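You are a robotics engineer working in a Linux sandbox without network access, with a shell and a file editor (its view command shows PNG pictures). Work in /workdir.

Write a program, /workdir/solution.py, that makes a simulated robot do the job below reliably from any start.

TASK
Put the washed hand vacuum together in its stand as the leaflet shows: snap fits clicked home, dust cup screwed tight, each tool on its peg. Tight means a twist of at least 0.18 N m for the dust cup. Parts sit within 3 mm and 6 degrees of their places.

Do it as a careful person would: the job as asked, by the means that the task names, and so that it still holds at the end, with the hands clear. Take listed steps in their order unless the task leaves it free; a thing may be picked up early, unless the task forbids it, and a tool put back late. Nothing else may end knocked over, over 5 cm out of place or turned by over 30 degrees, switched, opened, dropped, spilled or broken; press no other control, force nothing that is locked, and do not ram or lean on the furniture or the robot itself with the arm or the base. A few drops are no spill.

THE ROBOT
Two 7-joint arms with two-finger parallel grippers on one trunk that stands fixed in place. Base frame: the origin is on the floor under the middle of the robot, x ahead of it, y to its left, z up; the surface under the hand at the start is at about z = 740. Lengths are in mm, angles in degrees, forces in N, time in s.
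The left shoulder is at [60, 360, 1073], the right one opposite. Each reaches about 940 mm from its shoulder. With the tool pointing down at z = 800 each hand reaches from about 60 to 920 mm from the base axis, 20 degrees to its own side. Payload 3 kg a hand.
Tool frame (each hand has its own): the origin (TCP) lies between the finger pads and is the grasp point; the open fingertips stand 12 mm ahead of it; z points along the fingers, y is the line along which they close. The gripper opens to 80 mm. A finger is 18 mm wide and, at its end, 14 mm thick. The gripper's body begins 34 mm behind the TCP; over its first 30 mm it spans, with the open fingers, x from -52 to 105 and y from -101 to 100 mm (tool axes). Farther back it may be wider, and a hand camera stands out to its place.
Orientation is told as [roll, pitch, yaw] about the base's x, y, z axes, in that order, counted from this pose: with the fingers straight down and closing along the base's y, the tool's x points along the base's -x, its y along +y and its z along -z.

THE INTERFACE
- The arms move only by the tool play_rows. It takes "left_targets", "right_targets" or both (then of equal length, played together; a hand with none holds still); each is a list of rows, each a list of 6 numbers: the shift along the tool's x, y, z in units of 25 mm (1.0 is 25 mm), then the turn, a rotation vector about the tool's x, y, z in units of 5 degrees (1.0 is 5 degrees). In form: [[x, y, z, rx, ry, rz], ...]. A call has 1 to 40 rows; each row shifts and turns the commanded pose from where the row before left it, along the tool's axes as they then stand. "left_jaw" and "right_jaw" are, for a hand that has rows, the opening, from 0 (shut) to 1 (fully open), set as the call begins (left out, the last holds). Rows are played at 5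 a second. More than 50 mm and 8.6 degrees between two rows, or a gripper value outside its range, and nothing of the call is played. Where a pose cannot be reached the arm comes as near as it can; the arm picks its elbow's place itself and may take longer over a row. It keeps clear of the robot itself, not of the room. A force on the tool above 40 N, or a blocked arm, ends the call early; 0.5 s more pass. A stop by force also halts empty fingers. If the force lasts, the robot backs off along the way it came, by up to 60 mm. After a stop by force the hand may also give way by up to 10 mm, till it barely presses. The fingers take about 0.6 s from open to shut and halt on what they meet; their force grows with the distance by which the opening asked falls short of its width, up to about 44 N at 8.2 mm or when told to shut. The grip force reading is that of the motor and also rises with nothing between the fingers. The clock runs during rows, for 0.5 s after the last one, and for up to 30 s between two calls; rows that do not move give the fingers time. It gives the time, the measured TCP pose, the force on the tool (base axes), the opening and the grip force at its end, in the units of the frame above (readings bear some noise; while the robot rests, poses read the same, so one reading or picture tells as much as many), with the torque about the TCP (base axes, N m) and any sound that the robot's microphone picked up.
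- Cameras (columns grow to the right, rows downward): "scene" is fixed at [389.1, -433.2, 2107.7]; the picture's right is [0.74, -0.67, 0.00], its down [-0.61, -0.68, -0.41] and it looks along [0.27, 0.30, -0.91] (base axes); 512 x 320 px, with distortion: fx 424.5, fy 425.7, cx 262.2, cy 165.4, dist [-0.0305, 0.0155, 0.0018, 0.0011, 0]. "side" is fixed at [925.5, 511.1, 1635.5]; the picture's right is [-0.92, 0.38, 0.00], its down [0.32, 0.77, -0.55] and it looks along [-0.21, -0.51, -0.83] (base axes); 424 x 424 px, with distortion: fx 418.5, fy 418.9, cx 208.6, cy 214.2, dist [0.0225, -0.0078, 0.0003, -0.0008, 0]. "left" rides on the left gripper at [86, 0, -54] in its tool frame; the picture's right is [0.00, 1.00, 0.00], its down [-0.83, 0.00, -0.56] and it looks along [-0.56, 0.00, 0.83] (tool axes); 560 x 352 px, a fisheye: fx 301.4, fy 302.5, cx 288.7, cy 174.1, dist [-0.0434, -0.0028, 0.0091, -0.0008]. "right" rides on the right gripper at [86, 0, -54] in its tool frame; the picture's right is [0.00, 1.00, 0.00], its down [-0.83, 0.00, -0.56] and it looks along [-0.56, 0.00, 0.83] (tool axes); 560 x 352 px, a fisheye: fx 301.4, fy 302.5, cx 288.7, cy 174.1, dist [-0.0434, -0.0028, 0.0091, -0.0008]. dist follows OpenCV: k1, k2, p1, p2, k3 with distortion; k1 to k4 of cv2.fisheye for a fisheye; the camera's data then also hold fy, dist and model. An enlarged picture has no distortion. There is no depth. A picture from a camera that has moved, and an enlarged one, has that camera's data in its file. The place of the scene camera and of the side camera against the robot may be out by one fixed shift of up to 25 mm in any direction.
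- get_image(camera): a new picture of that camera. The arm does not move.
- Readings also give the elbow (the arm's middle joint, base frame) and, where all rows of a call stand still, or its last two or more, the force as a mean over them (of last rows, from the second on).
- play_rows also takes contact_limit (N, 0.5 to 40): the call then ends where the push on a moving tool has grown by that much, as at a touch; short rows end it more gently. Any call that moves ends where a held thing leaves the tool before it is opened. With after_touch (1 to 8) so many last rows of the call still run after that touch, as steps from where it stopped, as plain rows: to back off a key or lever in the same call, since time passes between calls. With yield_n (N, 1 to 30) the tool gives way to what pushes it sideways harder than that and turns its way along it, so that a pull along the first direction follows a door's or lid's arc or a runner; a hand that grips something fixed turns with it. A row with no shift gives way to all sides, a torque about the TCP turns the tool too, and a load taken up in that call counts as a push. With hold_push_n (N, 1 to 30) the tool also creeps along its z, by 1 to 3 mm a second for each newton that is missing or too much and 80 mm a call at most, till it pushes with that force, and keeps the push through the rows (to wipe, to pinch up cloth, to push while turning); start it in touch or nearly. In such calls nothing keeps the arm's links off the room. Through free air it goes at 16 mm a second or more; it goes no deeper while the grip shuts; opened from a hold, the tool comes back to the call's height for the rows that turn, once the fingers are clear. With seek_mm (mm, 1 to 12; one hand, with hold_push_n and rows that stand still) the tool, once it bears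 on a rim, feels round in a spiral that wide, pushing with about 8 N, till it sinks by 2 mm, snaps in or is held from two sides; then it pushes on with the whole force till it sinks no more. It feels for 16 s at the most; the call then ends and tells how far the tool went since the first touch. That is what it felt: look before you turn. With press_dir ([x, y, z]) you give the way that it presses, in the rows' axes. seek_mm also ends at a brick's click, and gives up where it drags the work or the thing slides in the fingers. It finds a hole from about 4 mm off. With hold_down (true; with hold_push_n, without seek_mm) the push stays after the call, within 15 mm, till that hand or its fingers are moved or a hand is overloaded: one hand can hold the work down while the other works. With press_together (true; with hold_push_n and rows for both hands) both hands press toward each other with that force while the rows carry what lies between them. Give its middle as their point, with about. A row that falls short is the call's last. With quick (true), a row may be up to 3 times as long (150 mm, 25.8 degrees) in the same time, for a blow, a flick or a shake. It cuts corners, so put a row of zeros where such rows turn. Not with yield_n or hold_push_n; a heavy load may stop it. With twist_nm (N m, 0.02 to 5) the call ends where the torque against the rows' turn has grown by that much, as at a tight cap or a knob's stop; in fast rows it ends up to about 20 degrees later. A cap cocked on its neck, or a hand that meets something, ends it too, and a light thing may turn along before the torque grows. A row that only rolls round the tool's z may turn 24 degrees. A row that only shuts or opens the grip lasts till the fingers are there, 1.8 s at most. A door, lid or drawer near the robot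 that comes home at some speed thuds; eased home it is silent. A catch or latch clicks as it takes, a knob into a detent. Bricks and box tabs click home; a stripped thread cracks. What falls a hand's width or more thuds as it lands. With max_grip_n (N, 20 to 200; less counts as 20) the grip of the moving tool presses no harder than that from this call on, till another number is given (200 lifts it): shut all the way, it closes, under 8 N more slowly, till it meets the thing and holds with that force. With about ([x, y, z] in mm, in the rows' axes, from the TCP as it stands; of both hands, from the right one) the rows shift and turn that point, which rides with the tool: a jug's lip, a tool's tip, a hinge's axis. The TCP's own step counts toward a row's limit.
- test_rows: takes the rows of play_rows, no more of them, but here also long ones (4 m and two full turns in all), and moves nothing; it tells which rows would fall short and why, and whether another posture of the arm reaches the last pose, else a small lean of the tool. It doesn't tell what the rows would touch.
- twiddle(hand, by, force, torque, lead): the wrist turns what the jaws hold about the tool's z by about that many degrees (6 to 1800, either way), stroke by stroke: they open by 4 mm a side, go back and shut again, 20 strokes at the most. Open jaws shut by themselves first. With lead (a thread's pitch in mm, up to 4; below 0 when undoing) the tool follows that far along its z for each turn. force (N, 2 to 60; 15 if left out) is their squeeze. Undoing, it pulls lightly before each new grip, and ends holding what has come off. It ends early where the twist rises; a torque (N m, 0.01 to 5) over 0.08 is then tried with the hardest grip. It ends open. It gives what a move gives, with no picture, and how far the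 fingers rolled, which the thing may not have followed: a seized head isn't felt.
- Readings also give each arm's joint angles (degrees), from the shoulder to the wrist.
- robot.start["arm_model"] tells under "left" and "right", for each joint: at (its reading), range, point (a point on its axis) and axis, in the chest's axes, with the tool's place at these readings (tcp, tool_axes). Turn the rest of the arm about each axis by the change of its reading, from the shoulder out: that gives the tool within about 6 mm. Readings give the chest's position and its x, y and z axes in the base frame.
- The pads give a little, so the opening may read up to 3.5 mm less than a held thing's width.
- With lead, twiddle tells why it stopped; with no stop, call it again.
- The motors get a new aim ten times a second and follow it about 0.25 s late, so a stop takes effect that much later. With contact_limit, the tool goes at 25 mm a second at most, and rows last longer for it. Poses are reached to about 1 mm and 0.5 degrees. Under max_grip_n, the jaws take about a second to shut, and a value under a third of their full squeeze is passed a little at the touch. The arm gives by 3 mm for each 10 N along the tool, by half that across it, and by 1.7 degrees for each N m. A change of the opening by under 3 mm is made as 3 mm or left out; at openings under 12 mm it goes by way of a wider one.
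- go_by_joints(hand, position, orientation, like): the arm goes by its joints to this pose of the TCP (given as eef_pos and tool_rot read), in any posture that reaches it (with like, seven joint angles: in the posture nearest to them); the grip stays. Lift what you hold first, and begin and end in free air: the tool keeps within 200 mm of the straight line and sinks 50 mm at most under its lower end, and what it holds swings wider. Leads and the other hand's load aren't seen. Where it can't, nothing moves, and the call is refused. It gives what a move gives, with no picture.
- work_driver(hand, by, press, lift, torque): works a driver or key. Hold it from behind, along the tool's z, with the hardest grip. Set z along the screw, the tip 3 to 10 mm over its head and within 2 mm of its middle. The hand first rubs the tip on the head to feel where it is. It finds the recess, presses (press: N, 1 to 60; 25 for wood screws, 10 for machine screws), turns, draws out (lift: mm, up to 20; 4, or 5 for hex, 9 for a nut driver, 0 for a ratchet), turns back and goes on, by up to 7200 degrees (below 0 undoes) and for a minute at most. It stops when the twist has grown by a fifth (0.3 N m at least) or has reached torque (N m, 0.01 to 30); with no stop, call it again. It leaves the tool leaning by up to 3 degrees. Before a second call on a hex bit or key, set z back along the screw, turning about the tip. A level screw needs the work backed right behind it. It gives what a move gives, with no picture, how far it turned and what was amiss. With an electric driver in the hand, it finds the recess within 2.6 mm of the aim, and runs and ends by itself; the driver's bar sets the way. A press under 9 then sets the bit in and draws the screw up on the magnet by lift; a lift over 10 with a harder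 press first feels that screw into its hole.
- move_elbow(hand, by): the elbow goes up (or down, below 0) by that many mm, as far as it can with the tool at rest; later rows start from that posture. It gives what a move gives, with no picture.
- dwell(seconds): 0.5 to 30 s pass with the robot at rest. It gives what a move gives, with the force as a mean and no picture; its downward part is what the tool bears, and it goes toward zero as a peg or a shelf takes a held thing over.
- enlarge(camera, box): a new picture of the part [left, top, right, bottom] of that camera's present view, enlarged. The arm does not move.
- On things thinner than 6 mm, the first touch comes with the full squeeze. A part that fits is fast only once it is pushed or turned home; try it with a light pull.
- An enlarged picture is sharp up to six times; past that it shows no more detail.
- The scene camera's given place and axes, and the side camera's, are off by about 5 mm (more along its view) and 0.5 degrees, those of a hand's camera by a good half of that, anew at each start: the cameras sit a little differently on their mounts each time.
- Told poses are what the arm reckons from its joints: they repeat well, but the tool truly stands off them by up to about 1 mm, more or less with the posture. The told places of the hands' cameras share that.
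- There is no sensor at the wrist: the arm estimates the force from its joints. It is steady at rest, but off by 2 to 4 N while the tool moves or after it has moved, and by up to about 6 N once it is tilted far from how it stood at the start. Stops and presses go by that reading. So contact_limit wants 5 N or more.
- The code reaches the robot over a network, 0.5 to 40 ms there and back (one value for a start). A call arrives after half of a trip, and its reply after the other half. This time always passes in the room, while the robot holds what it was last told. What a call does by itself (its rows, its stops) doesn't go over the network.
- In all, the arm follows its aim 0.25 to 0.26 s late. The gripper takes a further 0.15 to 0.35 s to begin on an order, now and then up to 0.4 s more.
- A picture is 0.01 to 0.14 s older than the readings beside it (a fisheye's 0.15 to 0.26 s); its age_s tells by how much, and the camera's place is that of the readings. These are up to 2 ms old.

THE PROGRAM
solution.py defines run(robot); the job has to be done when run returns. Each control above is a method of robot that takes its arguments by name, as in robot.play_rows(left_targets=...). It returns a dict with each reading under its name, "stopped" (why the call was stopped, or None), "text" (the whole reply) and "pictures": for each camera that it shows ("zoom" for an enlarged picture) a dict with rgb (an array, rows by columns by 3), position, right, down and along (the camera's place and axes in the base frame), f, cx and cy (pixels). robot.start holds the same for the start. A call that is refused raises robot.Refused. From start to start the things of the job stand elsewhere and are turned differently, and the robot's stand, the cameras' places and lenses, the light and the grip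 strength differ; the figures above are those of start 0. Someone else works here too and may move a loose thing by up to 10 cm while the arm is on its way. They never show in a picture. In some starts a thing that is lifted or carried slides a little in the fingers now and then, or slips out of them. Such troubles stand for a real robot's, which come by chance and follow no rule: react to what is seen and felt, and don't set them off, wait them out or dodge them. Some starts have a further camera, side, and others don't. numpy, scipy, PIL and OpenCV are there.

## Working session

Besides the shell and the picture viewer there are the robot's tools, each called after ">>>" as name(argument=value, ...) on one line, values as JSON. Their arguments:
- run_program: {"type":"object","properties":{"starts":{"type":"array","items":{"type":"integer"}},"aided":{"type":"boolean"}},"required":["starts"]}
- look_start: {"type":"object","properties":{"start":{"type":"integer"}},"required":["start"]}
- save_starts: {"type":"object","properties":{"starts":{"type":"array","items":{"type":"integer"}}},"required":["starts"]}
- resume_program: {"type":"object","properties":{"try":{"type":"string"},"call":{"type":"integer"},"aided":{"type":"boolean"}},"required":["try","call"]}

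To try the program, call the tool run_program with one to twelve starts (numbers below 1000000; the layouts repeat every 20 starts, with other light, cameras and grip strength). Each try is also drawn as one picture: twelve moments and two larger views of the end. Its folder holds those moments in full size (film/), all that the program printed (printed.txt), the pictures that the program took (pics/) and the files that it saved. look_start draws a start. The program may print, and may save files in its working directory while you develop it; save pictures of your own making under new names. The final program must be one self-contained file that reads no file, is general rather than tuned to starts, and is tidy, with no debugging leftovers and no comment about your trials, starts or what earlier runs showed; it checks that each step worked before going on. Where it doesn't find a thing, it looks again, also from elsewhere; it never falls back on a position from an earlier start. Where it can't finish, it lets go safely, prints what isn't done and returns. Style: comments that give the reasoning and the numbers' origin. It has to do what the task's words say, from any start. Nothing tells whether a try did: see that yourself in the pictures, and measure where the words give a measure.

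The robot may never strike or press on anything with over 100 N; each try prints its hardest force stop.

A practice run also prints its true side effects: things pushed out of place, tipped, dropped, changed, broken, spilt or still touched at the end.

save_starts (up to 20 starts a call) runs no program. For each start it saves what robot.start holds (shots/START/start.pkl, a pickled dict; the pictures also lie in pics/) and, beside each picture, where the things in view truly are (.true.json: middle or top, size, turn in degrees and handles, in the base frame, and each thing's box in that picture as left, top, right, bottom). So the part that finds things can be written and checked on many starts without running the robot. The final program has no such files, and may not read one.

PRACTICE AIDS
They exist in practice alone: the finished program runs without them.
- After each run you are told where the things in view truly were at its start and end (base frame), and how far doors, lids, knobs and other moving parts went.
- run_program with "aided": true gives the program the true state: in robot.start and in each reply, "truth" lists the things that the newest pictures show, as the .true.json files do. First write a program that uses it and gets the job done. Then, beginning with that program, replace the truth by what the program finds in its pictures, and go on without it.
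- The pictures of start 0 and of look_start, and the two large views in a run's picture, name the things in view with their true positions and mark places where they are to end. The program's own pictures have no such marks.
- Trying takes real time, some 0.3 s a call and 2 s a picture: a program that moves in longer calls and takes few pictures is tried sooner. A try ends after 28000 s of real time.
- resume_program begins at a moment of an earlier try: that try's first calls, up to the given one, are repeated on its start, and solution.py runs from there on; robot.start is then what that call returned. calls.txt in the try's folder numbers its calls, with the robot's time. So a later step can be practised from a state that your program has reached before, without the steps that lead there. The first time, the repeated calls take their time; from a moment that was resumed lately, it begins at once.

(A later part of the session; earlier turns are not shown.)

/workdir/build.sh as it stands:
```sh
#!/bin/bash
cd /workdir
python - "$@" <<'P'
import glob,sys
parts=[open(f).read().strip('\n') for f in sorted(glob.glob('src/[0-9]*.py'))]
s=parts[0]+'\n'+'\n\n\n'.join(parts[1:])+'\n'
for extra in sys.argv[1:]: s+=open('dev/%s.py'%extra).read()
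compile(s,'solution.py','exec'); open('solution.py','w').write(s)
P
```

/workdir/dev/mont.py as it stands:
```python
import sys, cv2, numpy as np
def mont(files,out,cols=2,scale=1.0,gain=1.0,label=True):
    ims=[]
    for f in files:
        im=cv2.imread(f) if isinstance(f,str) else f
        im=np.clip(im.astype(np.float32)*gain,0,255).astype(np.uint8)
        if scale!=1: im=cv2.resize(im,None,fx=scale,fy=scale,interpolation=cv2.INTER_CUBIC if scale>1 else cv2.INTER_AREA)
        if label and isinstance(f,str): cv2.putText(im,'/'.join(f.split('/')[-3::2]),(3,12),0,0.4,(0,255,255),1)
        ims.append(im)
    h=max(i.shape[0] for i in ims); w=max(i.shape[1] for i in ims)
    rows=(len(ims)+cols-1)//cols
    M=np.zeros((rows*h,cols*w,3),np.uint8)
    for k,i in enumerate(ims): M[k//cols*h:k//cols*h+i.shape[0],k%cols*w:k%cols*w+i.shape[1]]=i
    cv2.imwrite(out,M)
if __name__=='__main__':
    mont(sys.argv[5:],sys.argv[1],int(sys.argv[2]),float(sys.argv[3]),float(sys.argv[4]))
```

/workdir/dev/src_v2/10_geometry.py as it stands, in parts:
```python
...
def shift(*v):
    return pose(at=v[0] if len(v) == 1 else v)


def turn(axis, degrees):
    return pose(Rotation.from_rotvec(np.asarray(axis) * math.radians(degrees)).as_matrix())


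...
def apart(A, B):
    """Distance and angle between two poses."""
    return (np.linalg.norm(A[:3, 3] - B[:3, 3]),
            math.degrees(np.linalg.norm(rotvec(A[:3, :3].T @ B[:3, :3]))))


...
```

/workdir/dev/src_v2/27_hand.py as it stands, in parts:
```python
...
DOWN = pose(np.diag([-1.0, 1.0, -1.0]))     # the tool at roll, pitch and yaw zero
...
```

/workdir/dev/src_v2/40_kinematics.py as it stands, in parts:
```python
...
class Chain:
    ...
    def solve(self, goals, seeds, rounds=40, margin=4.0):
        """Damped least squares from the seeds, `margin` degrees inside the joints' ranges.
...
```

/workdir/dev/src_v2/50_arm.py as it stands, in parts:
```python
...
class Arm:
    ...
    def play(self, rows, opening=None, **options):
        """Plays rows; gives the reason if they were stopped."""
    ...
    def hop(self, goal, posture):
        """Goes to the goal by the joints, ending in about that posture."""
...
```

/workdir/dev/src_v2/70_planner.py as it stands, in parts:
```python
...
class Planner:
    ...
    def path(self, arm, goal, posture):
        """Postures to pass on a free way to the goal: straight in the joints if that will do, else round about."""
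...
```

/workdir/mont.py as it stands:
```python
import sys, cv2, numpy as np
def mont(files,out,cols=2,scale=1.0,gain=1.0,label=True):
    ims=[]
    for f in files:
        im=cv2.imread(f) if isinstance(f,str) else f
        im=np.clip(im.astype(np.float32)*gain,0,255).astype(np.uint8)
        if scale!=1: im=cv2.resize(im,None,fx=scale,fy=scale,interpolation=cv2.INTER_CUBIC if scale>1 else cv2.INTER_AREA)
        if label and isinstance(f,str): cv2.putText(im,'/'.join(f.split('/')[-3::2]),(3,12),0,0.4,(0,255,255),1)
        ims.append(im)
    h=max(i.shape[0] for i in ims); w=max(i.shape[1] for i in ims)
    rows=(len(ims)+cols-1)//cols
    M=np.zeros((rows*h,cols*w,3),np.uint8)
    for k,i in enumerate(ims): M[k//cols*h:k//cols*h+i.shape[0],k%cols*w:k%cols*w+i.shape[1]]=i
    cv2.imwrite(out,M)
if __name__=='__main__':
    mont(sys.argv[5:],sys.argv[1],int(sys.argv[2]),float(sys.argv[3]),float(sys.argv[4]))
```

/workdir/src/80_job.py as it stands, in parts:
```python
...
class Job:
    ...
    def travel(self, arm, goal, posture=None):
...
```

```bash
cd /workdir && L=runs/058_start1014/log.txt; n=$(grep -n "TROUBLE" $L | head -1 | cut -d: -f1); sed -n "$((n-22)),$((n+8))p" $L | cut -c1-200; awk -v n=$n 'NR>n' $L | grep "ring" | head -20 | cut -c1-170
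```

```text
   fit 34 ring share 0.88 at [748.3, 266.1, 760.6] tilt 0.0 moved [-0.9, -0.3, -0.0] 0.6 deg | truth [748.0, 266.0, 760.0] 0 err [0.3, 0.1, 0.6]
156 play l n8 [748.1, 266.2, 795.9] [-0.1, 0.0, 15.1] F [-0.1, -1.0, 0.4] Tz 0.11 w 58.9 0.0 
   fit 35 ring share 0.91 at [747.9, 266.5, 760.7] tilt 0.3 moved [-0.4, 0.4, 0.1] 0.5 deg | truth [748.0, 266.0, 760.0] 0 err [-0.1, 0.5, 0.7]
   fit 36 ring share 0.82 at [748.3, 266.3, 760.4] tilt 0.5 moved [0.4, -0.2, -0.3] 0.3 deg | truth [748.0, 266.0, 760.0] 0 err [0.3, 0.3, 0.4]
158 play l n10 [748.1, 266.1, 763.2] [0.1, -0.4, 15.1] F [0.2, 0.6, -0.1] Tz 0.09 w 58.9 0.1 
159 play l n4 [748.0, 266.1, 763.2] [0.1, -0.4, 15.1] F [0.2, 0.6, -0.1] Tz 0.1 w 48.9 0.1 
160 play l n4 [748.0, 266.1, 763.2] [0.1, -0.4, 15.1] F [0.1, 0.6, -0.1] Tz 0.1 w 53.7 0.1 
161 play l n4 [748.0, 266.1, 763.2] [0.1, -0.4, 15.1] F [0.2, 0.6, -0.1] Tz 0.09 w 48.9 0.1 
162 play l n4 [748.1, 266.1, 763.2] [0.1, -0.4, 15.1] F [0.1, 0.6, -0.1] Tz 0.1 w 53.7 0.1 
163 play l n4 [748.1, 266.1, 763.2] [0.1, -0.4, 15.1] F [0.2, 0.6, -0.1] Tz 0.1 w 48.9 0.0 
164 play l n4 [748.1, 266.1, 763.2] [0.1, -0.4, 15.1] F [0.2, 0.6, -0.1] Tz 0.1 w 53.7 0.0 
165 play l n4 [748.1, 266.1, 763.2] [0.1, -0.4, 15.1] F [0.1, 0.6, -0.1] Tz 0.1 w 48.6 2.4 
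166 play l n4 [748.1, 266.1, 763.2] [0.1, -0.4, 15.1] F [0.2, 0.6, -0.1] Tz 0.11 w 54.5 0.0 
167 play l n4 [748.1, 266.1, 763.2] [0.1, -0.4, 15.1] F [0.1, 0.6, -0.1] Tz 0.11 w 48.6 0.4 
168 play l n10 [748.2, 266.1, 777.3] [0.1, -0.4, 15.1] F [-0.5, 0.3, 0.0] Tz 0.24 w 48.6 0.6 
169 play l n9 [748.2, 266.2, 893.5] [0.1, -0.4, 15.1] F [-0.2, -0.2, -0.4] Tz 0.28 w 48.6 0.1 
   fit 37 ring share 0.24 at [743.6, 265.4, 898.4] tilt 7.6 moved [-4.6, -0.8, 7.9] 7.2 deg | truth [749.0, 267.0, 760.0] 2 err [-5.4, -1.6, 138.4]
   fit 38 ring share 0.23 at [743.4, 265.2, 897.9] tilt 10.4 moved [-3.8, -0.8, 7.6] 10.1 deg | truth [749.0, 267.0, 760.0] 2 err [-5.6, -1.8, 137.9]
   fit 39 ring share 0.22 at [743.1, 265.3, 894.9] tilt 2.7 moved [-6.1, -1.1, 4.5] 17.3 deg | truth [749.0, 267.0, 760.0] 2 err [-5.9, -1.7, 134.9]
   fit 40 ring share 0.23 at [742.0, 264.6, 895.0] tilt 3.4 moved [-6.3, -1.6, 14.5] 3.6 deg | truth [749.0, 267.0, 760.0] 2 err [-7.0, -2.4, 135.0]
   fit 41 ring share 0.22 at [742.4, 264.6, 897.9] tilt 11.3 moved [-4.9, -1.3, 17.6] 9.3 deg | truth [749.0, 267.0, 760.0] 2 err [-6.6, -2.4, 137.9]
   fit 42 ring share 0.55 at [747.4, 265.3, 877.3] tilt 42.8 moved [-1.9, -1.2, -3.1] 25.7 deg | truth [749.0, 267.0, 760.0] 2 err [-1.6, -1.7, 117.3]
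!! TROUBLE in take the ring isn't in the fingers as it should be
!! TROUBLE in install the ring isn't in the fingers as it should be
>> recover cpu 65
171 play r n4 [420.1, -419.8, 1059.8] [0.0, -0.2, 0.1] F [0.6, 1.3, -0.6] Tz -0.09 w 79.9 0.1 
172 play l n4 [748.1, 266.1, 893.4] [0.1, -0.4, 15.1] F [-0.2, -0.3, -0.4] Tz 0.28 w 58.6 0.1 
173 go_b l n0 [663.9, 341.1, 994.8] [-0.3, -0.3, 10.6] F [0.3, -0.5, 0.5] Tz 0.26 w 58.6 0.0 
174 go_b l n0 [546.4, 393.1, 1053.0] [-0.3, -0.2, 5.7] F [-0.9, -0.6, 0.4] Tz 0.16 w 58.6 0.0 
175 go_b l n0 [420.6, 419.3, 1059.8] [0.1, -0.1, 0.1] F [0.0, 0.1, 0.4] Tz 0.32 w 58.6 0.0 
176 play l n3 [419.8, 419.8, 1059.8] [0.1, -0.1, 0.1] F [0.1, -0.1, 0.6] Tz 0.27 w 58.6 0.1 
!! TROUBLE in install the ring isn't in the fingers as it should be
   fit 43 ring share 0.89 at [749.2, 268.5, 759.1] tilt 1.3 moved [-0.6, 3.1, 1.6] 23.6 deg | truth [749.0, 267.0, 760.0] 2 err [0.2, 1.5, -0.9]
   fit 44 ring share 0.89 at [747.9, 268.1, 759.4] tilt 1.3 moved [-1.3, -0.4, 0.3] 0.1 deg | truth [749.0, 267.0, 760.0] 2 err [-1.1, 1.1, -0.6]
   map ring [747.9, 268.1, 759.4] 1 [-1.1, 1.1, -0.6]
>> install ring cpu 91
   fit 45 ring share 0.87 at [747.5, 266.4, 759.6] tilt 2.5 moved [-0.4, -1.7, 0.2] 1.2 deg | truth [749.0, 267.0, 760.0] 2 err [-1.5, -0.6, -0.4]
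>> take ring cost 1.9 rise 130 72 grasp [-1.04, 0.0, 5.41, 0.17, 0.0, -0.98] cpu 92
   fit 46 ring share 0.92 at [749.0, 267.2, 760.2] tilt 1.5 moved [1.5, 0.8, 0.6] 7.8 deg | truth [749.0, 267.0, 760.0] 2 err [-0.0, 0.2, 0.2]
   fit 47 ring share 0.91 at [748.4, 267.4, 760.6] tilt 1.5 moved [-0.6, 0.1, 0.4] 0.2 deg | truth [749.0, 267.0, 760.0] 2 err [-0.6, 0.4, 0.6]
   fit 48 ring share 0.87 at [748.7, 267.3, 760.5] tilt 1.5 moved [0.3, -0.1, -0.1] 0.1 deg | truth [749.0, 267.0, 760.0] 2 err [-0.3, 0.3, 0.5]
   fit 49 ring share 0.88 at [748.0, 267.8, 891.0] tilt 1.8 moved [-0.6, 0.7, 1.1] 0.7 deg | truth [749.0, 267.0, 890.0] 2 err [-1.0, 0.8, 1.0]
   fit 50 ring share 0.88 at [777.5, 115.6, 957.0] tilt 0.2 moved [0.1, -0.3, -0.5] 0.1 deg | truth [778.0, 115.0, 957.0] 1 err [-0.5, 0.6, -0.0]
   fit 52 ring share 0.89 at [778.3, 116.4, 907.9] tilt 0.2 moved [0.1, 0.0, -0.1] 0.0 deg | truth [778.0, 115.0, 908.0] 1 err [0.3, 1.4, -0.1]
   fit 54 ring share 0.92 at [778.3, 116.5, 884.9] tilt 3.2 moved [0.7, -0.0, -1.0] 3.3 deg | truth [778.0, 115.0, 884.0] 3 err [0.3, 1.5, 0.9]
>> secure ring left cpu 93
   fit 55 ring share 0.86 at [778.2, 116.2, 876.0] tilt 0.3 moved [0.2, 0.2, 0.3] 0.3 deg | truth [779.0, 115.0, 876.0] 0 err [-0.8, 1.2, -0.0]
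   fit 56 ring share 0.45 at [779.2, 116.0, 879.6] tilt 14.3 moved [1.3, -0.0, -11.1] 14.3 deg | truth [779.0, 115.0, 876.0] 0 err [0.2, 1.0, 3.6]
```

```bash
cd /workdir && L=runs/058_start1019/log.txt; n=$(grep -n ">> screw_cup" $L | head -1 | cut -d: -f1); sed -n "$((n-26)),$((n+3))p" $L | cut -c1-170 | grep -v go_b; echo ...; sed -n "$((n+4)),625p" $L | grep -v go_b | cut -c1-165
```

```text
402 play l n4 [658.7, -198.7, 777.5] [-8.4, -19.8, -8.8] F [1.3, 3.0, 0.4] Tz 0.1 w 47.8 26.3 
403 play l n10 [658.3, -198.5, 791.5] [-8.4, -19.8, -8.8] F [0.8, 2.2, -2.4] Tz -0.13 w 47.8 27.0 
404 play l n9 [657.9, -198.7, 907.9] [-8.4, -19.8, -8.8] F [1.7, 2.0, -0.7] Tz -0.12 w 47.8 26.8 
   fit 98 cup share 0.84 at [673.2, -202.8, 901.8] tilt 90.3 moved [-0.3, -0.1, -0.5] 0.3 deg | truth [673.0, -203.0, 901.0] 90 err [0.2, 0.2, 0.8]
>> insert left cpu 100
409 play l n3 [728.1, 122.4, 1035.2] [-0.7, 70.4, 89.1] F [2.7, 1.1, -3.0] Tz -0.39 w 47.8 26.8 
410 play l n6 [728.7, 169.2, 1034.9] [-0.7, 70.4, 89.1] F [2.8, 2.6, -2.8] Tz -0.43 w 47.8 26.8 
   fit 99 cup share 0.77 at [728.9, 163.1, 1019.2] tilt 0.2 moved [0.1, 0.2, 0.1] 0.1 deg | truth [729.0, 163.0, 1018.0] 0 err [-0.1, 0.1, 1.2]
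   fit 100 strainer share 0.75 at [729.6, 115.9, 911.8] tilt 0.0 moved [1.0, -0.1, 0.0] 0.0 deg | truth [729.0, 115.0, 911.0] 0 err [0.6, 0.9, 0.8]
412 play l n6 [729.5, 122.2, 1034.8] [-0.7, 70.4, 89.1] F [1.8, 2.4, -2.6] Tz -0.27 w 47.8 26.3 
413 play l n6 [729.2, 122.0, 991.6] [-0.7, 70.4, 89.1] F [3.8, 2.6, -1.6] Tz -0.47 w 47.8 26.6 
   fit 101 cup share 0.72 at [729.4, 116.0, 976.0] tilt 0.1 moved [0.0, 0.1, 0.1] 0.1 deg | truth [729.0, 116.0, 974.0] 0 err [0.4, 0.0, 2.0]
415 play l n4 [729.3, 122.0, 988.7] [-0.7, 70.4, 89.1] F [4.1, 2.8, -0.8] Tz -0.43 w 47.8 26.7 
416 play l n13 [729.3, 122.1, 974.0] [-0.7, 70.4, 89.1] F [3.2, 3.6, -0.6] Tz -0.32 w 47.8 26.5 
417 play l n30 [729.1, 122.1, 935.2] [0.0, 70.5, 89.7] F [0.6, 1.7, 1.7] Tz -0.12 w 47.8 26.7 
418 play l n4 [729.3, 121.9, 934.3] [0.0, 70.5, 89.7] F [2.5, 2.1, -1.3] Tz -0.2 w 56.8 0.1 
419 play l n8 [729.7, 121.8, 1033.6] [0.0, 70.5, 89.7] F [2.5, 2.3, -4.8] Tz -0.38 w 56.8 0.1 
>> secure cup left cpu 100
   fit 102 cup share 0.66 at [728.9, 116.0, 919.3] tilt 0.8 moved [-0.7, 0.1, 0.1] 0.8 deg | truth [728.0, 115.0, 918.0] 0 err [0.9, 1.0, 1.3]
   fit 103 cup share 0.65 at [729.0, 116.1, 920.1] tilt 0.8 moved [-0.6, 0.1, -10.4] 0.8 deg | truth [728.0, 115.0, 918.0] 0 err [1.0, 1.1, 2.1]
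   fit 104 cup share 0.65 at [728.6, 115.8, 919.4] tilt 0.3 moved [-0.9, -0.1, -22.3] 0.3 deg | truth [728.0, 115.0, 918.0] 0 err [0.6, 0.8, 1.4]
   fit 105 cup share 0.66 at [728.6, 115.9, 919.6] tilt 0.3 moved [-0.9, -0.0, -33.4] 0.4 deg | truth [728.0, 115.0, 918.0] 0 err [0.6, 0.9, 1.6]
   fit 106 cup share 0.31 at [728.1, 115.4, 957.8] tilt 1.4 moved [-1.4, -0.5, -6.5] 1.4 deg | truth [728.0, 115.0, 918.0] 0 err [0.1, 0.4, 39.8]
>> screw_cup cpu 101
...
424 play l n3 [420.1, 419.9, 1060.1] [-0.2, 0.1, 0.0] F [2.3, 0.3, 0.3] Tz -0.21 w 56.8 0.0 
425 play r n4 [420.0, -420.4, 1059.8] [-0.2, -0.1, 0.0] F [1.7, 0.1, 0.8] Tz -0.06 w 61.0 0.0 
429 play r n3 [722.9, 116.4, 999.2] [-4.1, 85.9, 160.7] F [2.3, -0.6, 0.2] Tz 0.06 w 61.0 0.1 
430 play r n11 [723.1, 116.7, 858.0] [-4.0, 85.9, 160.9] F [3.3, -1.1, 1.7] Tz 0.2 w 61.0 0.0 
   fit 107 motor share 0.82 at [726.6, 117.0, 860.0] tilt 0.0 moved [-2.2, 1.4, -0.3] 0.0 deg | truth [728.0, 115.0, 859.0] 0 err [-1.4, 2.0, 1.0]
432 play r n5 [720.7, 118.2, 832.7] [-3.9, 85.9, 160.9] F [1.9, 0.4, 1.7] Tz 0.16 w 61.0 0.2 
   fit 108 motor share 0.83 at [726.2, 117.1, 860.0] tilt 0.0 moved [-0.4, 0.1, -0.0] 0.0 deg | truth [728.0, 115.0, 859.0] 0 err [-1.8, 2.1, 1.0]
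   fit 109 motor share 0.83 at [726.5, 117.1, 859.2] tilt 0.3 moved [0.3, -0.0, -0.7] 0.3 deg | truth [728.0, 115.0, 859.0] 0 err [-1.5, 2.1, 0.2]
434 play r n4 [720.8, 118.2, 832.9] [2.4, 85.7, 167.2] F [2.5, 0.3, 1.3] Tz 0.12 w 61.0 0.1 
435 play r n4 [720.7, 118.2, 832.9] [2.4, 85.7, 167.3] F [2.5, 0.2, 1.3] Tz 0.1 w 48.2 18.9 
436 play l n4 [420.1, 420.0, 1060.0] [-0.2, 0.1, 0.0] F [0.8, 1.0, 0.5] Tz -0.1 w 56.8 0.0 
440 play l n3 [728.7, 115.8, 987.2] [0.0, 0.0, 14.8] F [0.3, 2.3, 0.0] Tz 0.05 w 56.8 0.1 
   fit 110 cup share 0.69 at [728.6, 115.5, 919.2] tilt 0.1 moved [-0.3, -0.5, -0.1] 0.1 deg | truth [728.0, 115.0, 918.0] 0 err [0.6, 0.5, 1.2]
442 play l n4 [728.6, 115.7, 970.9] [0.0, 0.0, 14.8] F [0.9, 1.4, 1.7] Tz 0.07 w 56.8 0.0 
   fit 111 cup share 0.73 at [728.7, 115.8, 919.3] tilt 0.1 moved [0.1, 0.2, 0.1] 0.0 deg | truth [728.0, 115.0, 918.0] 0 err [0.7, 0.8, 1.3]
   fit 112 cup share 0.70 at [728.6, 115.6, 919.3] tilt 0.2 moved [-0.1, -0.1, 0.0] 0.0 deg | truth [728.0, 115.0, 918.0] 0 err [0.6, 0.6, 1.3]
444 play l n10 [729.0, 115.4, 939.1] [0.0, 0.0, 14.8] F [0.8, 1.5, 1.4] Tz 0.11 w 56.8 0.0 
445 play l n4 [729.0, 115.5, 939.1] [-0.1, 0.0, 14.8] F [0.4, 1.8, 1.1] Tz 0.09 w 48.8 27.7 
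446 play l n4 [729.2, 115.4, 939.1] [-0.1, 0.0, 14.7] F [-0.5, 2.1, 5.8] Tz 0.09 w 48.8 28.2 
447 play l n18 [729.1, 115.4, 938.6] [0.0, -0.1, -29.9] F [0.0, 1.2, 3.7] Tz 0.12 w 48.8 28.2 
448 play l n18 [729.0, 114.9, 937.8] [0.0, -0.1, -75.0] F [0.3, 2.1, 3.6] Tz 0.09 w 48.8 27.9 
449 play l n4 [728.8, 115.1, 935.9] [0.0, -0.1, -75.0] F [1.0, 1.9, 1.1] Tz -0.03 w 57.8 0.0 
450 play l n15 [728.6, 115.3, 939.3] [0.3, -0.3, 14.8] F [2.4, 0.7, 0.3] Tz -0.06 w 57.8 0.1 
451 play l n4 [728.7, 115.4, 939.3] [0.3, -0.3, 14.8] F [2.3, 0.8, 0.3] Tz -0.05 w 48.5 27.7 
452 play l n4 [728.8, 115.3, 939.3] [0.3, -0.2, 14.8] F [1.0, 1.3, 5.1] Tz -0.05 w 48.5 28.4 
453 play l n18 [729.0, 115.3, 939.1] [0.3, -0.2, -11.8] F [-0.2, 1.7, 2.3] Tz 0.17 w 48.5 28.5 stopped in row 10 (left hand): the torque grew by the amount asked; th
454 play l n4 [729.0, 115.3, 939.1] [0.3, -0.2, -11.8] F [-0.2, 1.7, 2.2] Tz 0.16 w 48.5 27.8 
455 play l n4 [729.0, 115.3, 939.0] [0.3, -0.3, -13.0] F [0.1, 1.3, 1.9] Tz 0.2 w 48.5 27.8 
456 play l n4 [728.9, 115.3, 939.0] [0.3, -0.3, -14.8] F [1.3, 1.4, 0.8] Tz 0.08 w 48.5 28.2 
457 play l n4 [728.9, 115.4, 939.0] [0.3, -0.3, -16.1] F [1.1, 0.7, 0.7] Tz 0.06 w 48.5 27.1 
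458 play l n4 [728.9, 115.4, 939.0] [0.3, -0.3, -17.6] F [1.3, 1.1, 1.4] Tz -0.07 w 48.5 28.1 
459 play l n4 [728.9, 115.4, 938.9] [0.3, -0.3, -19.1] F [1.8, 1.0, 1.3] Tz -0.16 w 48.5 27.7 
460 play l n4 [728.9, 115.4, 938.9] [0.3, -0.3, -20.6] F [2.1, 1.5, 1.6] Tz -0.02 w 48.5 28.1 
461 play l n4 [728.8, 115.4, 938.9] [0.3, -0.3, -22.1] F [2.1, 2.2, 1.4] Tz -0.01 w 48.5 27.7 
462 play l n4 [728.8, 115.5, 938.9] [0.3, -0.3, -23.6] F [2.4, 1.6, 1.4] Tz 0.05 w 48.5 27.8 
463 play l n19 [728.9, 115.6, 938.3] [0.3, 0.0, -68.7] F [0.8, 0.1, 1.4] Tz 0.0 w 48.5 28.3 
464 play l n4 [729.0, 115.6, 939.1] [0.2, 0.0, -68.7] F [0.1, 1.2, 1.2] Tz -0.11 w 57.5 0.1 
465 play l n14 [728.8, 115.4, 939.1] [0.2, -0.1, 14.8] F [0.8, 1.9, 0.3] Tz 0.0 w 57.5 0.0 
466 play l n4 [728.8, 115.4, 939.1] [0.3, -0.1, 14.8] F [1.2, 1.5, 0.3] Tz 0.02 w 47.2 28.0 
467 play l n4 [728.9, 115.3, 939.0] [0.3, -0.1, 14.8] F [-0.9, 2.4, 6.1] Tz -0.02 w 47.2 27.8 
468 play l n18 [729.0, 115.1, 938.5] [0.5, -0.1, -30.1] F [-1.6, 1.8, 7.2] Tz 0.13 w 47.2 28.0 
469 play l n18 [728.9, 115.3, 938.0] [0.4, 0.1, -75.1] F [1.1, 1.4, 4.4] Tz -0.15 w 47.2 27.9 
470 play l n4 [728.9, 115.3, 936.0] [0.4, 0.1, -75.1] F [0.7, 0.5, 1.6] Tz -0.09 w 57.2 0.0 
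471 play l n15 [728.8, 115.1, 939.8] [0.3, 0.1, 15.0] F [1.5, 1.7, 1.0] Tz -0.13 w 57.2 0.0 
472 play l n4 [728.8, 115.2, 939.8] [0.3, 0.1, 15.0] F [1.5, 1.6, 1.0] Tz -0.1 w 47.0 27.8 
473 play l n4 [728.9, 115.1, 939.8] [0.3, 0.1, 15.0] F [0.4, 2.1, 5.8] Tz -0.1 w 47.0 27.5 
474 play l n18 [729.1, 115.2, 939.3] [0.3, 0.2, -26.2] F [0.8, 1.6, 0.7] Tz 0.12 w 47.0 27.7 stopped in row 15 (left hand): the torque grew by the amount asked; the 
475 play l n4 [729.0, 115.2, 939.3] [0.3, 0.2, -27.6] F [0.6, 2.1, 0.6] Tz 0.05 w 47.0 28.1 
476 play l n4 [729.0, 115.3, 939.3] [0.3, 0.1, -29.4] F [1.8, 1.9, 0.5] Tz 0.05 w 47.0 28.1 
477 play l n4 [728.9, 115.3, 939.3] [0.3, 0.1, -30.6] F [1.0, 2.5, 0.9] Tz 0.04 w 47.0 27.6 
478 play l n4 [728.8, 115.5, 939.3] [0.3, 0.1, -32.4] F [2.0, 1.5, 0.8] Tz 0.06 w 47.0 28.1 
479 play l n4 [728.8, 115.6, 939.3] [0.3, 0.1, -33.7] F [1.2, 1.4, 0.7] Tz -0.04 w 47.0 28.2 
480 play l n4 [728.8, 115.6, 939.3] [0.3, 0.1, -35.2] F [1.6, 1.6, 0.9] Tz -0.03 w 47.0 27.4 
481 play l n4 [728.8, 115.6, 939.3] [0.3, 0.1, -36.7] F [1.0, 1.7, 0.9] Tz -0.13 w 47.0 28.3 
482 play l n4 [728.7, 115.7, 939.3] [0.3, 0.1, -38.2] F [1.8, 1.6, 0.9] Tz -0.08 w 47.0 28.1 
483 play l n19 [729.1, 115.7, 938.7] [0.2, 0.3, -82.9] F [0.2, 1.0, -0.4] Tz -0.04 w 47.0 28.2 
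484 play l n4 [729.1, 115.6, 939.1] [0.2, 0.3, -83.4] F [1.2, 1.5, 0.3] Tz -0.07 w 57.0 0.0 
485 play l n16 [729.1, 115.2, 939.5] [0.1, -0.2, 15.0] F [0.9, 1.0, 0.4] Tz -0.14 w 57.0 0.1 
486 play l n4 [729.2, 115.3, 939.5] [0.1, -0.2, 15.0] F [0.1, 1.2, 1.1] Tz -0.18 w 48.2 27.6 
487 play l n4 [729.3, 115.3, 939.5] [0.1, -0.2, 15.0] F [-0.1, 1.4, 4.5] Tz -0.16 w 48.2 27.5 
488 play l n18 [729.6, 115.1, 940.2] [0.1, -0.3, 12.3] F [1.0, 1.8, 1.6] Tz -0.34 w 48.2 27.7 stopped in row 3 (left hand): the force on the tool passed its limit at
489 play l n4 [729.5, 115.2, 940.2] [0.0, -0.3, 11.7] F [0.4, 0.9, 2.5] Tz 0.07 w 48.2 27.6 
490 play l n4 [729.6, 115.1, 940.1] [-0.1, -0.3, 10.4] F [0.1, 1.3, 3.0] Tz 0.28 w 48.2 27.0 
491 play l n4 [729.9, 115.2, 940.0] [-0.1, 0.1, 8.8] F [0.4, 0.3, 0.3] Tz 0.34 w 48.0 26.9 
492 play l n4 [729.8, 115.2, 939.9] [0.2, -0.3, 7.3] F [-0.8, 0.9, -0.6] Tz 0.29 w 47.8 26.2 
493 play l n4 [729.9, 115.2, 939.8] [0.2, -0.3, 5.7] F [0.1, 0.4, -0.5] Tz 0.34 w 47.5 25.2 
494 play l n4 [729.9, 115.2, 939.8] [0.2, -0.3, 4.0] F [-0.5, 0.8, -0.7] Tz 0.26 w 47.5 24.0 
495 play l n4 [729.9, 115.2, 939.8] [0.2, -0.3, 2.9] F [-0.5, 1.0, -0.2] Tz 0.37 w 47.2 24.2 
496 play l n4 [729.9, 115.2, 939.8] [0.2, -0.3, 2.2] F [-0.1, 1.2, -0.3] Tz -0.03 w 57.2 0.1 
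497 play l n6 [729.6, 115.2, 987.3] [0.2, -0.3, 2.2] F [1.7, 1.0, -0.7] Tz -0.23 w 57.2 0.0 
501 play l n3 [419.9, 419.8, 1059.6] [0.0, -0.1, -0.2] F [1.9, 1.2, 0.4] Tz 0.11 w 57.2 0.0 
502 play r n4 [721.1, 117.9, 832.6] [2.1, 85.8, 166.9] F [2.7, 1.6, 1.2] Tz -0.15 w 61.2 0.0 
503 play r n12 [720.9, 118.9, 998.1] [2.1, 85.8, 166.9] F [2.7, -0.6, 1.0] Tz -0.04 w 61.2 0.2 
>> install cone cpu 104
>> take cone cost 0.8 rise 130 48 grasp [-1.04, 0.0, 42.41, 0.17, 0.0, -0.98] cpu 105
504 play r n4 [720.9, 118.9, 998.1] [2.2, 85.8, 167.0] F [2.7, -0.7, 1.0] Tz -0.03 w 28.2 0.1 
509 play r n3 [787.7, -337.8, 918.8] [0.1, -10.2, 0.0] F [0.5, 1.1, 1.2] Tz -0.05 w 28.2 0.2 
   fit 113 cone share 0.80 at [787.5, -336.1, 766.3] tilt 0.2 moved [-1.3, 1.1, 0.8] 0.0 deg | truth [787.0, -335.0, 765.0] 0 err [0.5, -1.1, 1.3]
511 play r n8 [786.5, -336.8, 822.2] [0.1, -10.2, 0.0] F [1.7, 0.9, 0.3] Tz -0.01 w 28.2 0.2 
   fit 114 cone share 0.76 at [787.0, -335.5, 766.3] tilt 0.1 moved [-0.5, 0.6, -0.0] 0.1 deg | truth [787.0, -335.0, 765.0] 0 err [0.0, -0.5, 1.3]
   fit 115 cone share 0.65 at [787.5, -335.9, 766.1] tilt 0.1 moved [0.4, -0.4, -0.1] 0.0 deg | truth [787.0, -335.0, 765.0] 0 err [0.5, -0.9, 1.1]
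513 play r n10 [786.9, -336.5, 789.9] [0.1, -10.2, 0.0] F [1.4, 1.6, 0.3] Tz 0.03 w 28.2 0.1 
514 play r n4 [787.0, -336.7, 790.1] [-0.1, -10.0, 0.1] F [0.6, 0.9, 0.7] Tz 0.01 w 17.0 27.2 
515 play r n10 [786.6, -336.5, 804.3] [-0.1, -10.0, 0.1] F [1.2, 1.1, -0.7] Tz -0.06 w 17.0 26.7 
516 play r n9 [787.0, -336.5, 920.2] [-0.2, -10.0, 0.0] F [1.1, 0.7, 0.3] Tz -0.13 w 17.0 27.1 
   fit 116 cone share 0.65 at [787.4, -336.9, 897.1] tilt 0.5 moved [-0.6, -0.3, 0.3] 0.3 deg | truth [787.0, -336.0, 895.0] 0 err [0.4, -0.9, 2.1]
>> insert right cpu 106
520 play r n3 [729.2, 115.4, 1032.3] [0.1, -10.4, 29.9] F [1.6, 1.6, 0.3] Tz 0.04 w 17.0 27.2 
   fit 117 cone share 0.56 at [729.8, 115.3, 1009.0] tilt 0.3 moved [-0.1, -0.1, -0.1] 0.4 deg | truth [729.0, 115.0, 1008.0] 0 err [0.8, 0.3, 1.0]
```

```bash
cd /workdir && grep -H "passed its limit" runs/0[3-5]*/log.txt | sed 's/ F .*stopped in/ /' | cut -c1-210; echo; grep -l "screw_cup" runs/0[3-5]*/log.txt | wc -l; echo; for f in $(grep -l "screw_cup" runs/04*/log.txt runs/05*/log.txt); do echo -n "${f:5:14} "; awk '/>> screw_cup/{f=1;next} /^>>/{f=0} f && / n(18|19) /{for(i=1;i<=NF;i++) if($i=="w") w=$(i+1); s=""; if($0~/stopped in row/){match($0,/row [0-9]+/); s="!" substr($0,RSTART+4,RLENGTH-4)}; printf "%s%s ", w, s}' $f; echo; done | tail -50
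```

```text
runs/052_start2013/log.txt:49 play l n15 [722.2, 256.7, 801.0] [0.3, -32.5, -14.8]  row 13 (left hand): the force on the tool passed its limit at 47 N (the readings are from after the
runs/058_start1019/log.txt:488 play l n18 [729.6, 115.1, 940.2] [0.1, -0.3, 12.3]  row 3 (left hand): the force on the tool passed its limit at 42 N (the readings are from after the 

53

040_start201/l 48.5 48.5 48.1 48.1 48.1 48.1 47.8 47.8 47.8!3 
040_start222/l 48.3 48.3 48.3 48.3 47.9 47.9 47.9!6 47.9 47.1!12 47.1!3 47.9!2 
040_start245/l 47.5 47.5 47.5 47.5 46.9 46.9 47.2 47.2 46.9!3 
040_start266/l 48.2 48.2 48.2 48.2 48.2 48.2 48.2 48.2 48.2!4 
040_start287/l 49.0 49.0 48.7 48.7 48.4 48.4 48.4 48.4 48.1!4 48.1!2 47.0!3 
040_start308/l 48.4 48.4 48.0 48.0 48.0 48.0 48.0 48.0 48.0!3 
040_start330/l 48.5 48.5 47.9 47.9 47.9 47.9 47.9 47.9 47.7!3 
040_start43/lo 49.0 49.0!15 47.9 47.9 47.9 47.9 47.9 47.9!16 47.3!3 46.9!11 48.3!2 
040_start56/lo 48.4 48.4 48.0 48.0 48.0 48.0 48.0 48.0 48.0!4 
040_start59/lo 48.5 48.5 48.5 48.5 48.1 48.1!5 48.5 48.5 48.5!11 47.0 
042_start412/l 48.9 48.9 48.9 48.9 48.9 48.9 48.6 48.6 48.4!3 
042_start433/l 47.2 47.2 47.2 47.2 47.2 47.2 46.9 46.9 46.9!4 
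042_start454/l 48.3 48.3 48.6 48.6 48.3 48.3!8 48.3!9 48.3 47.6!13 
042_start461/l 48.8 48.8 48.8 48.8 48.4 48.4 48.4 48.4 48.4!4 
042_start483/l 47.4 47.4 47.4 47.4 47.0 47.0 47.0 47.0 47.0!4 47.0!2 47.0!2 
042_start505/l 47.3 47.3 47.1 47.1 47.1 47.1 47.1 47.1 
042_start557/l 47.3 47.3 47.0 47.0 47.0 47.0 47.0 47.0 47.0!4 
043_start529/l 47.8 47.8 47.8 47.8 47.4 47.4 47.4 47.4 47.4!4 
050_start2006/ 48.6 48.6 48.6 48.6 48.0 48.0 48.0!13 48.0 48.0!3 
050_start2010/ 48.2 48.2 48.2 48.2 48.2 48.2 48.2 48.2 48.1!4 
058_start1011/ 48.8 48.8!5 48.4 48.4 48.4!17 48.4 47.1 47.1 47.3!7 47.1!3 
058_start1013/ 47.6 47.6 47.6 47.6 47.3 47.1 47.1 47.1 47.1!4 
058_start1014/ 48.6!4 48.6 47.0!3 47.0!17 48.6!13 48.6!4 48.3 48.3 48.3 48.3!10 
058_start1019/ 48.8 48.8 48.5!10 48.5 47.2 47.2 47.0!15 47.0 48.2!3 
```

```bash
cd /workdir && P=runs/057_start1019/pics; python dev/mont.py v/m.png 5 0.45 1 $P/{591,598,603,605,668,672,677,681,684,689}_zoom.png; python - <<'E'
L=[l.split() for l in open('/workdir/runs/057_start1019/calls.txt')]
s=''.join({'go_by_joints':'g','play_rows':'p','get_image':'I','enlarge':'E'}[l[-1]] for l in L)
for k in range(520,700,60): print(k+1,s[k:k+60])
E
```

```text
521 pgggpEpEppppEggpEppEpppppEpggpEpEppppppggppggpIgpIggpIggpIgp
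581 IggpIggppggpIgpIggpIggpIgpIggpIgpEggpEgggpEpgpEpEppppEgppggp
641 pggpIgpIggpIggpIgpIggpIggppggpIgpIggpIggpIgpIggpIgpEgpEgggpE
```

View /workdir/v/m.png

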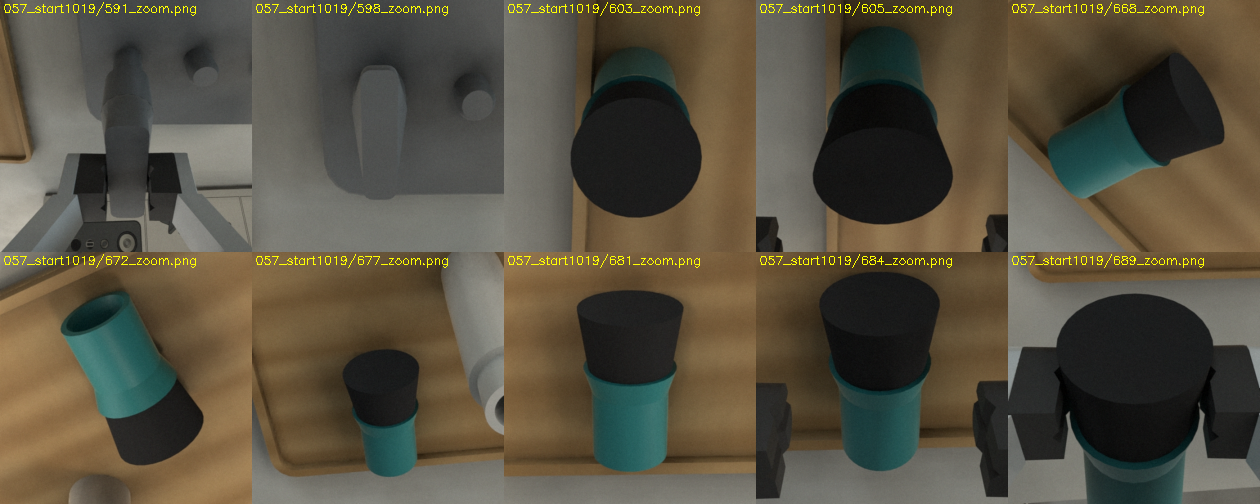

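```bash
cd /workdir && sed -n 630,640p runs/057_start1019/calls.txt; cat > dev/exp.py <<'E'

def run(robot):
    print(robot.start['text'][:900])
    for k in range(6):
        r=robot.get_image(camera='scene' if k else 'right')
        print([(t['name'],t['centre'],t['tilt']) for t in r.get('truth') or [] if 'brush' in t['name']])
        robot.dwell(seconds=0.5)
E
./build.sh exp
```

```text
630 1090.0 s play_rows
631 1092.1 s play_rows
632 1094.6 s play_rows
633 1096.9 s play_rows
634 1096.9 s enlarge
635 1099.2 s go_by_joints
636 1100.5 s play_rows
637 1102.1 s play_rows
638 1104.3 s go_by_joints
639 1105.7 s go_by_joints
640 1107.6 s play_rows
```

>>> resume_program(try="057_start1019", call=635, aided=true)

```text
start 1019: the program ran to its end; ended at 1105 s after 12 calls; force stops 0; side effects: vac brush on the floor; picture: runs/059_start1019/film.png
truly, at the start (base frame, mm): battery pack middle [788.0, 380.0, 780.0], turned 0.0 degrees; sealing ring middle [703.0, 270.0, 760.0], turned -90.0 degrees; foam sleeve middle [640.0, 408.0, 764.0], turned 8.0 degrees; mesh strainer middle [630.0, 313.0, 768.0], turned 103.0 degrees; extension tube middle [674.0, -290.0, 796.0], turned -120.0 degrees; crevice nozzle middle [731.0, -273.0, 788.0], turned -134.0 degrees; dusting brush middle [625.0, -367.0, 772.0], turned 15.0 degrees; mattress nozzle middle [613.0, -302.0, 775.0], turned -121.0 degrees; motor unit middle [714.0, 370.0, 770.0], turned 108.0 degrees; pleated filter middle [773.0, 278.0, 758.0], turned 163.0 degrees; dust cup middle [674.0, -203.0, 770.0], turned -68.0 degrees; nose cone middle [787.0, -335.0, 765.0], turned -94.0 degrees; vacuum parts tray middle [703.0, 320.0, 751.0], turned -90.0 degrees; vacuum stand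 middle [728.0, 20.0, 763.0], turned -90.0 degrees; nozzle tray middle [705.0, -280.0, 745.0], turned -94.0 degrees
truly, at the end (base frame, mm): battery pack middle [728.0, 115.0, 794.0], turned -30.0 degrees; sealing ring middle [728.0, 115.0, 876.0], turned -108.0 degrees; foam sleeve middle [728.0, 115.0, 906.0], turned -22.0 degrees; mesh strainer middle [729.0, 115.0, 911.0], turned 70.0 degrees; extension tube middle [674.0, -290.0, 796.0], turned -120.0 degrees; crevice nozzle middle [731.0, -273.0, 788.0], turned -134.0 degrees; dusting brush middle [235.0, 388.0, 15.0], turned -92.0 degrees; mattress nozzle middle [728.0, -90.0, 789.0], turned -90.0 degrees; motor unit middle [728.0, 115.0, 859.0], turned 158.0 degrees; pleated filter middle [728.0, 115.0, 908.0], turned 130.0 degrees; dust cup middle [728.0, 115.0, 914.0], turned 69.0 degrees; nose cone middle [728.0, 115.0, 960.0], turned -64.0 degrees; nozzle tray middle [705.0, -280.0, 745.0], turned -94.0 degrees; vacuum stand middle [728.0, 20.0, 763.0], turned -90.0 degrees; vacuum parts tray middle [703.0, 320.0, 751.0], turned -90.0 degrees; vacuum leaflet middle [993.0, 34.0, 873.0], turned -87.0 degrees
clock: 1099.2
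left_eef_pos: [420.2, 420.6, 1059.7]
left_tool_rot: [-0.1, -0.1, 0.1]
left_wrist_force: [1.1, 1.0, 1.2]
left_torque: [-0.24, -0.21, -0.06]
left_gripper_width: 80.0
left_grip_force: 0.1
left_joint angles: [-4.6, -32.2, -4.6, 151.6, -2.7, 60.4, -7.1]
left_elbow: [-39.1, 359.0, 1384.0]
right_eef_pos: [614.5, -170.8, 927.0]
right_tool_rot: [0.0, 10.3, -27.3]
right_wrist_force: [0.8, 0.8, 0.6]
right_torque: [0.07, 0.01, -0.03]
right_gripper_width: 9.5
right_grip_force: 0.1
right_joint angles: [18.7, 20.2, -1.9, 112.3, 9.6, 55.3, 38.2]
right_elbow: [237.0, -303.1, 1341.2]
chest position: [0.0, 0.6, 1073.1]
chest axes: [[1.0, 0.0001, 0.0001], [-0.0001, 1.0, -0.0006], [-0.0001, 0.0006, 1.0]]
heard: thud, thud
stopped (right hand): the held thing left the tool; the commanded pose is now the measured one
[('dusting brush', [384.0, 164.0, 511.0], 164)]
[('dusting brush', [235.0, 388.0, 15.0], 86)]
[('dusting brush', [235.0, 388.0, 15.0], 86)]
[('dusting brush', [235.0, 388.0, 15.0], 86)]
[('dusting brush', [235.0, 388.0, 15.0], 86)]
[('dusting brush', [235.0, 388.0, 15.0], 86)]
```

```bash
cd /workdir && ./build.sh; ls runs | tail -2
```

```text
058_start1019
059_start1019
```

```bash
cd /workdir && cat > dev/exp.py <<'E'

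def run(robot):
    job=Job(robot); arm=job.arms[0]
    job.travel(arm,shift(650,350,950)@DOWN)
    sign=-1
    for d,deg in ((2,0),(10,0),(20,0),(30,0),(50,0),(80,0),(120,0),(200,0),(0,10),(0,20),(0,40),(0,70)):
        goal=shift(0,sign*d,0)@arm.aim@turn(Z,sign*deg); sign=-sign
        q0=arm.joints; q,_=arm.chain.solve(goal[None],q0)
        t0=robot.dwell(seconds=0.5)['clock']
        arm.hop(goal,q[0])
        print(d,deg,'joint %.1f'%np.abs(arm.joints-q0).max(),'took %.2f'%(job.link.readings['clock']-t0),'miss',np.round(apart(arm.T,goal),1))
    t0=robot.dwell(seconds=0.5)['clock']; arm.play([Arm.STILL]); print('one row',job.link.readings['clock']-t0)
E
./build.sh exp
```

```text
(no output)
```

>>> run_program(starts=[0], aided=true)

```text
start 0: the program ran to its end; ended at 31 s after 28 calls; force stops 0; side effects: none; picture: runs/060_start0/film.png
truly, at the start (base frame, mm): battery pack middle [825.0, 358.0, 780.0], turned 67.0 degrees; sealing ring middle [761.0, 222.0, 760.0], turned -84.0 degrees; foam sleeve middle [666.0, 312.0, 764.0], turned -84.0 degrees; mesh strainer middle [664.0, 200.0, 768.0], turned -160.0 degrees; extension tube middle [819.0, -249.0, 796.0], turned -167.0 degrees; crevice nozzle middle [785.0, -319.0, 788.0], turned -13.0 degrees; dusting brush middle [717.0, -256.0, 772.0], turned 91.0 degrees; mattress nozzle middle [891.0, -448.0, 769.0], turned -29.0 degrees; motor unit middle [728.0, 305.0, 770.0], turned 150.0 degrees; pleated filter middle [830.0, 263.0, 758.0], turned -5.0 degrees; dust cup middle [846.0, -307.0, 771.0], turned 98.0 degrees; nose cone middle [652.0, -302.0, 765.0], turned -91.0 degrees; nozzle tray middle [753.0, -330.0, 745.0], turned -90.0 degrees; vacuum parts tray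 middle [756.0, 271.0, 751.0], turned -84.0 degrees; vacuum stand middle [778.0, -30.0, 763.0], turned -90.0 degrees
truly, at the end (base frame, mm): battery pack middle [825.0, 358.0, 780.0], turned 67.0 degrees; sealing ring middle [761.0, 222.0, 760.0], turned -84.0 degrees; foam sleeve middle [666.0, 312.0, 764.0], turned -84.0 degrees; mesh strainer middle [664.0, 200.0, 768.0], turned -160.0 degrees; extension tube middle [819.0, -249.0, 796.0], turned -167.0 degrees; crevice nozzle middle [785.0, -319.0, 788.0], turned -13.0 degrees; dusting brush middle [717.0, -256.0, 772.0], turned 91.0 degrees; mattress nozzle middle [891.0, -448.0, 769.0], turned -29.0 degrees; motor unit middle [728.0, 305.0, 770.0], turned 150.0 degrees; pleated filter middle [830.0, 263.0, 758.0], turned -5.0 degrees; dust cup middle [846.0, -307.0, 771.0], turned 98.0 degrees; nose cone middle [652.0, -302.0, 765.0], turned -91.0 degrees; nozzle tray middle [753.0, -330.0, 745.0], turned -90.0 degrees; vacuum parts tray middle [756.0, 271.0, 751.0], turned -84.0 degrees; vacuum stand middle [778.0, -30.0, 763.0], turned -90.0 degrees
2 0 joint 0.1 took 0.70 miss [0.6 0. ]
10 0 joint 1.0 took 0.80 miss [0.4 0. ]
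20 0 joint 2.2 took 0.80 miss [0.4 0.1]
30 0 joint 3.3 took 0.80 miss [0.9 0.1]
50 0 joint 5.4 took 0.80 miss [0.5 0.1]
80 0 joint 8.7 took 1.00 miss [0.6 0.1]
120 0 joint 12.8 took 1.80 miss [0.4 0. ]
200 0 joint 21.0 took 1.30 miss [1.4 0.1]
0 10 joint 9.6 took 1.70 miss [0.6 0.2]
0 20 joint 19.2 took 1.20 miss [0.4 0.1]
0 40 joint 38.9 took 1.60 miss [0.5 0.3]
0 70 joint 68.0 took 2.30 miss [0.6 0.3]
one row 0.7000000000000028
```

```bash
cd /workdir && ./build.sh
```

```text
(no output)
```

```bash
cd /workdir && cat > dev/seq.py <<'E'
import sys,glob,re,os
for run in sys.argv[1:]:
    L=[l.split() for l in open('runs/%s/calls.txt'%run)]
    s=''.join({'go_by_joints':'g','play_rows':'p','get_image':'I','enlarge':'E'}[l[-1]] for l in L)
    pics=sorted((os.path.basename(p)[:-4] for p in glob.glob('runs/%s/pics/*.png'%run) if not os.path.basename(p).startswith('000')),key=lambda p:int(p.split('_')[0]))
    idx=[k for k,c in enumerate(s) if c in 'IE']
    for m in re.finditer(r'E[gp]+I',s):
        k=m.start(); j=idx.index(k)
        print(run,'last zoom call',k+1,pics[j-3:j+1],' '.join('%s%.1f'%(s[i],float(L[i][1])-float(L[i-1][1])) for i in range(k,m.end())))
E
python dev/seq.py 057_start1011 057_start1013 057_start1014 057_start1018
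```

```text
057_start1011 last zoom call 237 ['246_zoom', '257_zoom', '259_zoom', '272_zoom'] E0.0 p2.1 p1.7 g1.4 g1.3 g1.4 p1.2 p1.9 g1.8 g1.7 p1.1 I0.0
057_start1011 last zoom call 349 ['376_zoom', '379_zoom', '384_zoom', '391_zoom'] E0.0 p5.4 p3.4 p1.7 p6.3 p1.7 g1.6 g1.5 g2.3 g1.5 p1.9 p1.3 g1.8 g1.9 p1.1 I0.0
057_start1013 last zoom call 123 ['130_zoom', '134_zoom', '141_zoom', '146_zoom'] E0.0 p1.8 p1.8 g1.8 g1.7 g1.8 p1.1 p1.7 g1.8 g1.8 p1.1 I0.1
057_start1013 last zoom call 355 ['373_zoom', '380_zoom', '390_zoom', '397_zoom'] E0.0 p5.1 p1.7 p1.5 p5.2 g1.4 g1.6 g1.5 p1.1 p1.9 g1.9 g1.7 p1.2 I0.0
057_start1014 last zoom call 283 ['300_zoom', '306_zoom', '310_zoom', '321_zoom'] E0.0 p4.9 p1.7 p6.3 p1.5 g1.5 g1.3 g1.3 p1.2 p1.5 g1.9 g1.8 p1.2 I0.0
057_start1018 last zoom call 120 ['125_zoom', '129_zoom', '136_zoom', '142_zoom'] E0.0 p1.8 p1.7 g2.0 g2.2 g1.9 p1.1 p1.7 g1.8 g1.8 p1.1 I0.0
057_start1018 last zoom call 515 ['552_zoom', '558_zoom', '562_zoom', '565_zoom'] E0.0 p1.7 p1.8 p4.0 g1.5 g1.6 p1.1 p1.8 g1.7 g1.8 p1.1 I0.0
```

```bash
cd /workdir && cat > dev/exp.py <<'E'

def run(robot):
    side='right' if '(right hand)' in robot.start['text'] else 'left'
    print('\n'.join(l for l in robot.start['text'].split('\n') if side in l or 'heard' in l or 'short' in l or 'row' in l))
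    for cam in (side,'scene'):
        r=robot.get_image(camera=cam)
    p=r['pictures']['scene']; d=np.array(robot.start[side+'_eef_pos'])-p['position']; z=d@p['along']
    u,v=p['f']*(d@p['right'])/z+p['cx'],p['f']*(d@p['down'])/z+p['cy']
    robot.enlarge(camera='scene',box=[int(max(u-70,0)),int(max(v-70,0)),int(u+70),int(v+70)])
    for k in range(5):
        r=robot.play_rows(**{side+'_targets':[[0,0,-0.2,0,0,0]]+[[0]*6]*3}); print(r[side+'_eef_pos'],r[side+'_wrist_force'])
E
./build.sh exp
```

```text
(no output)
```

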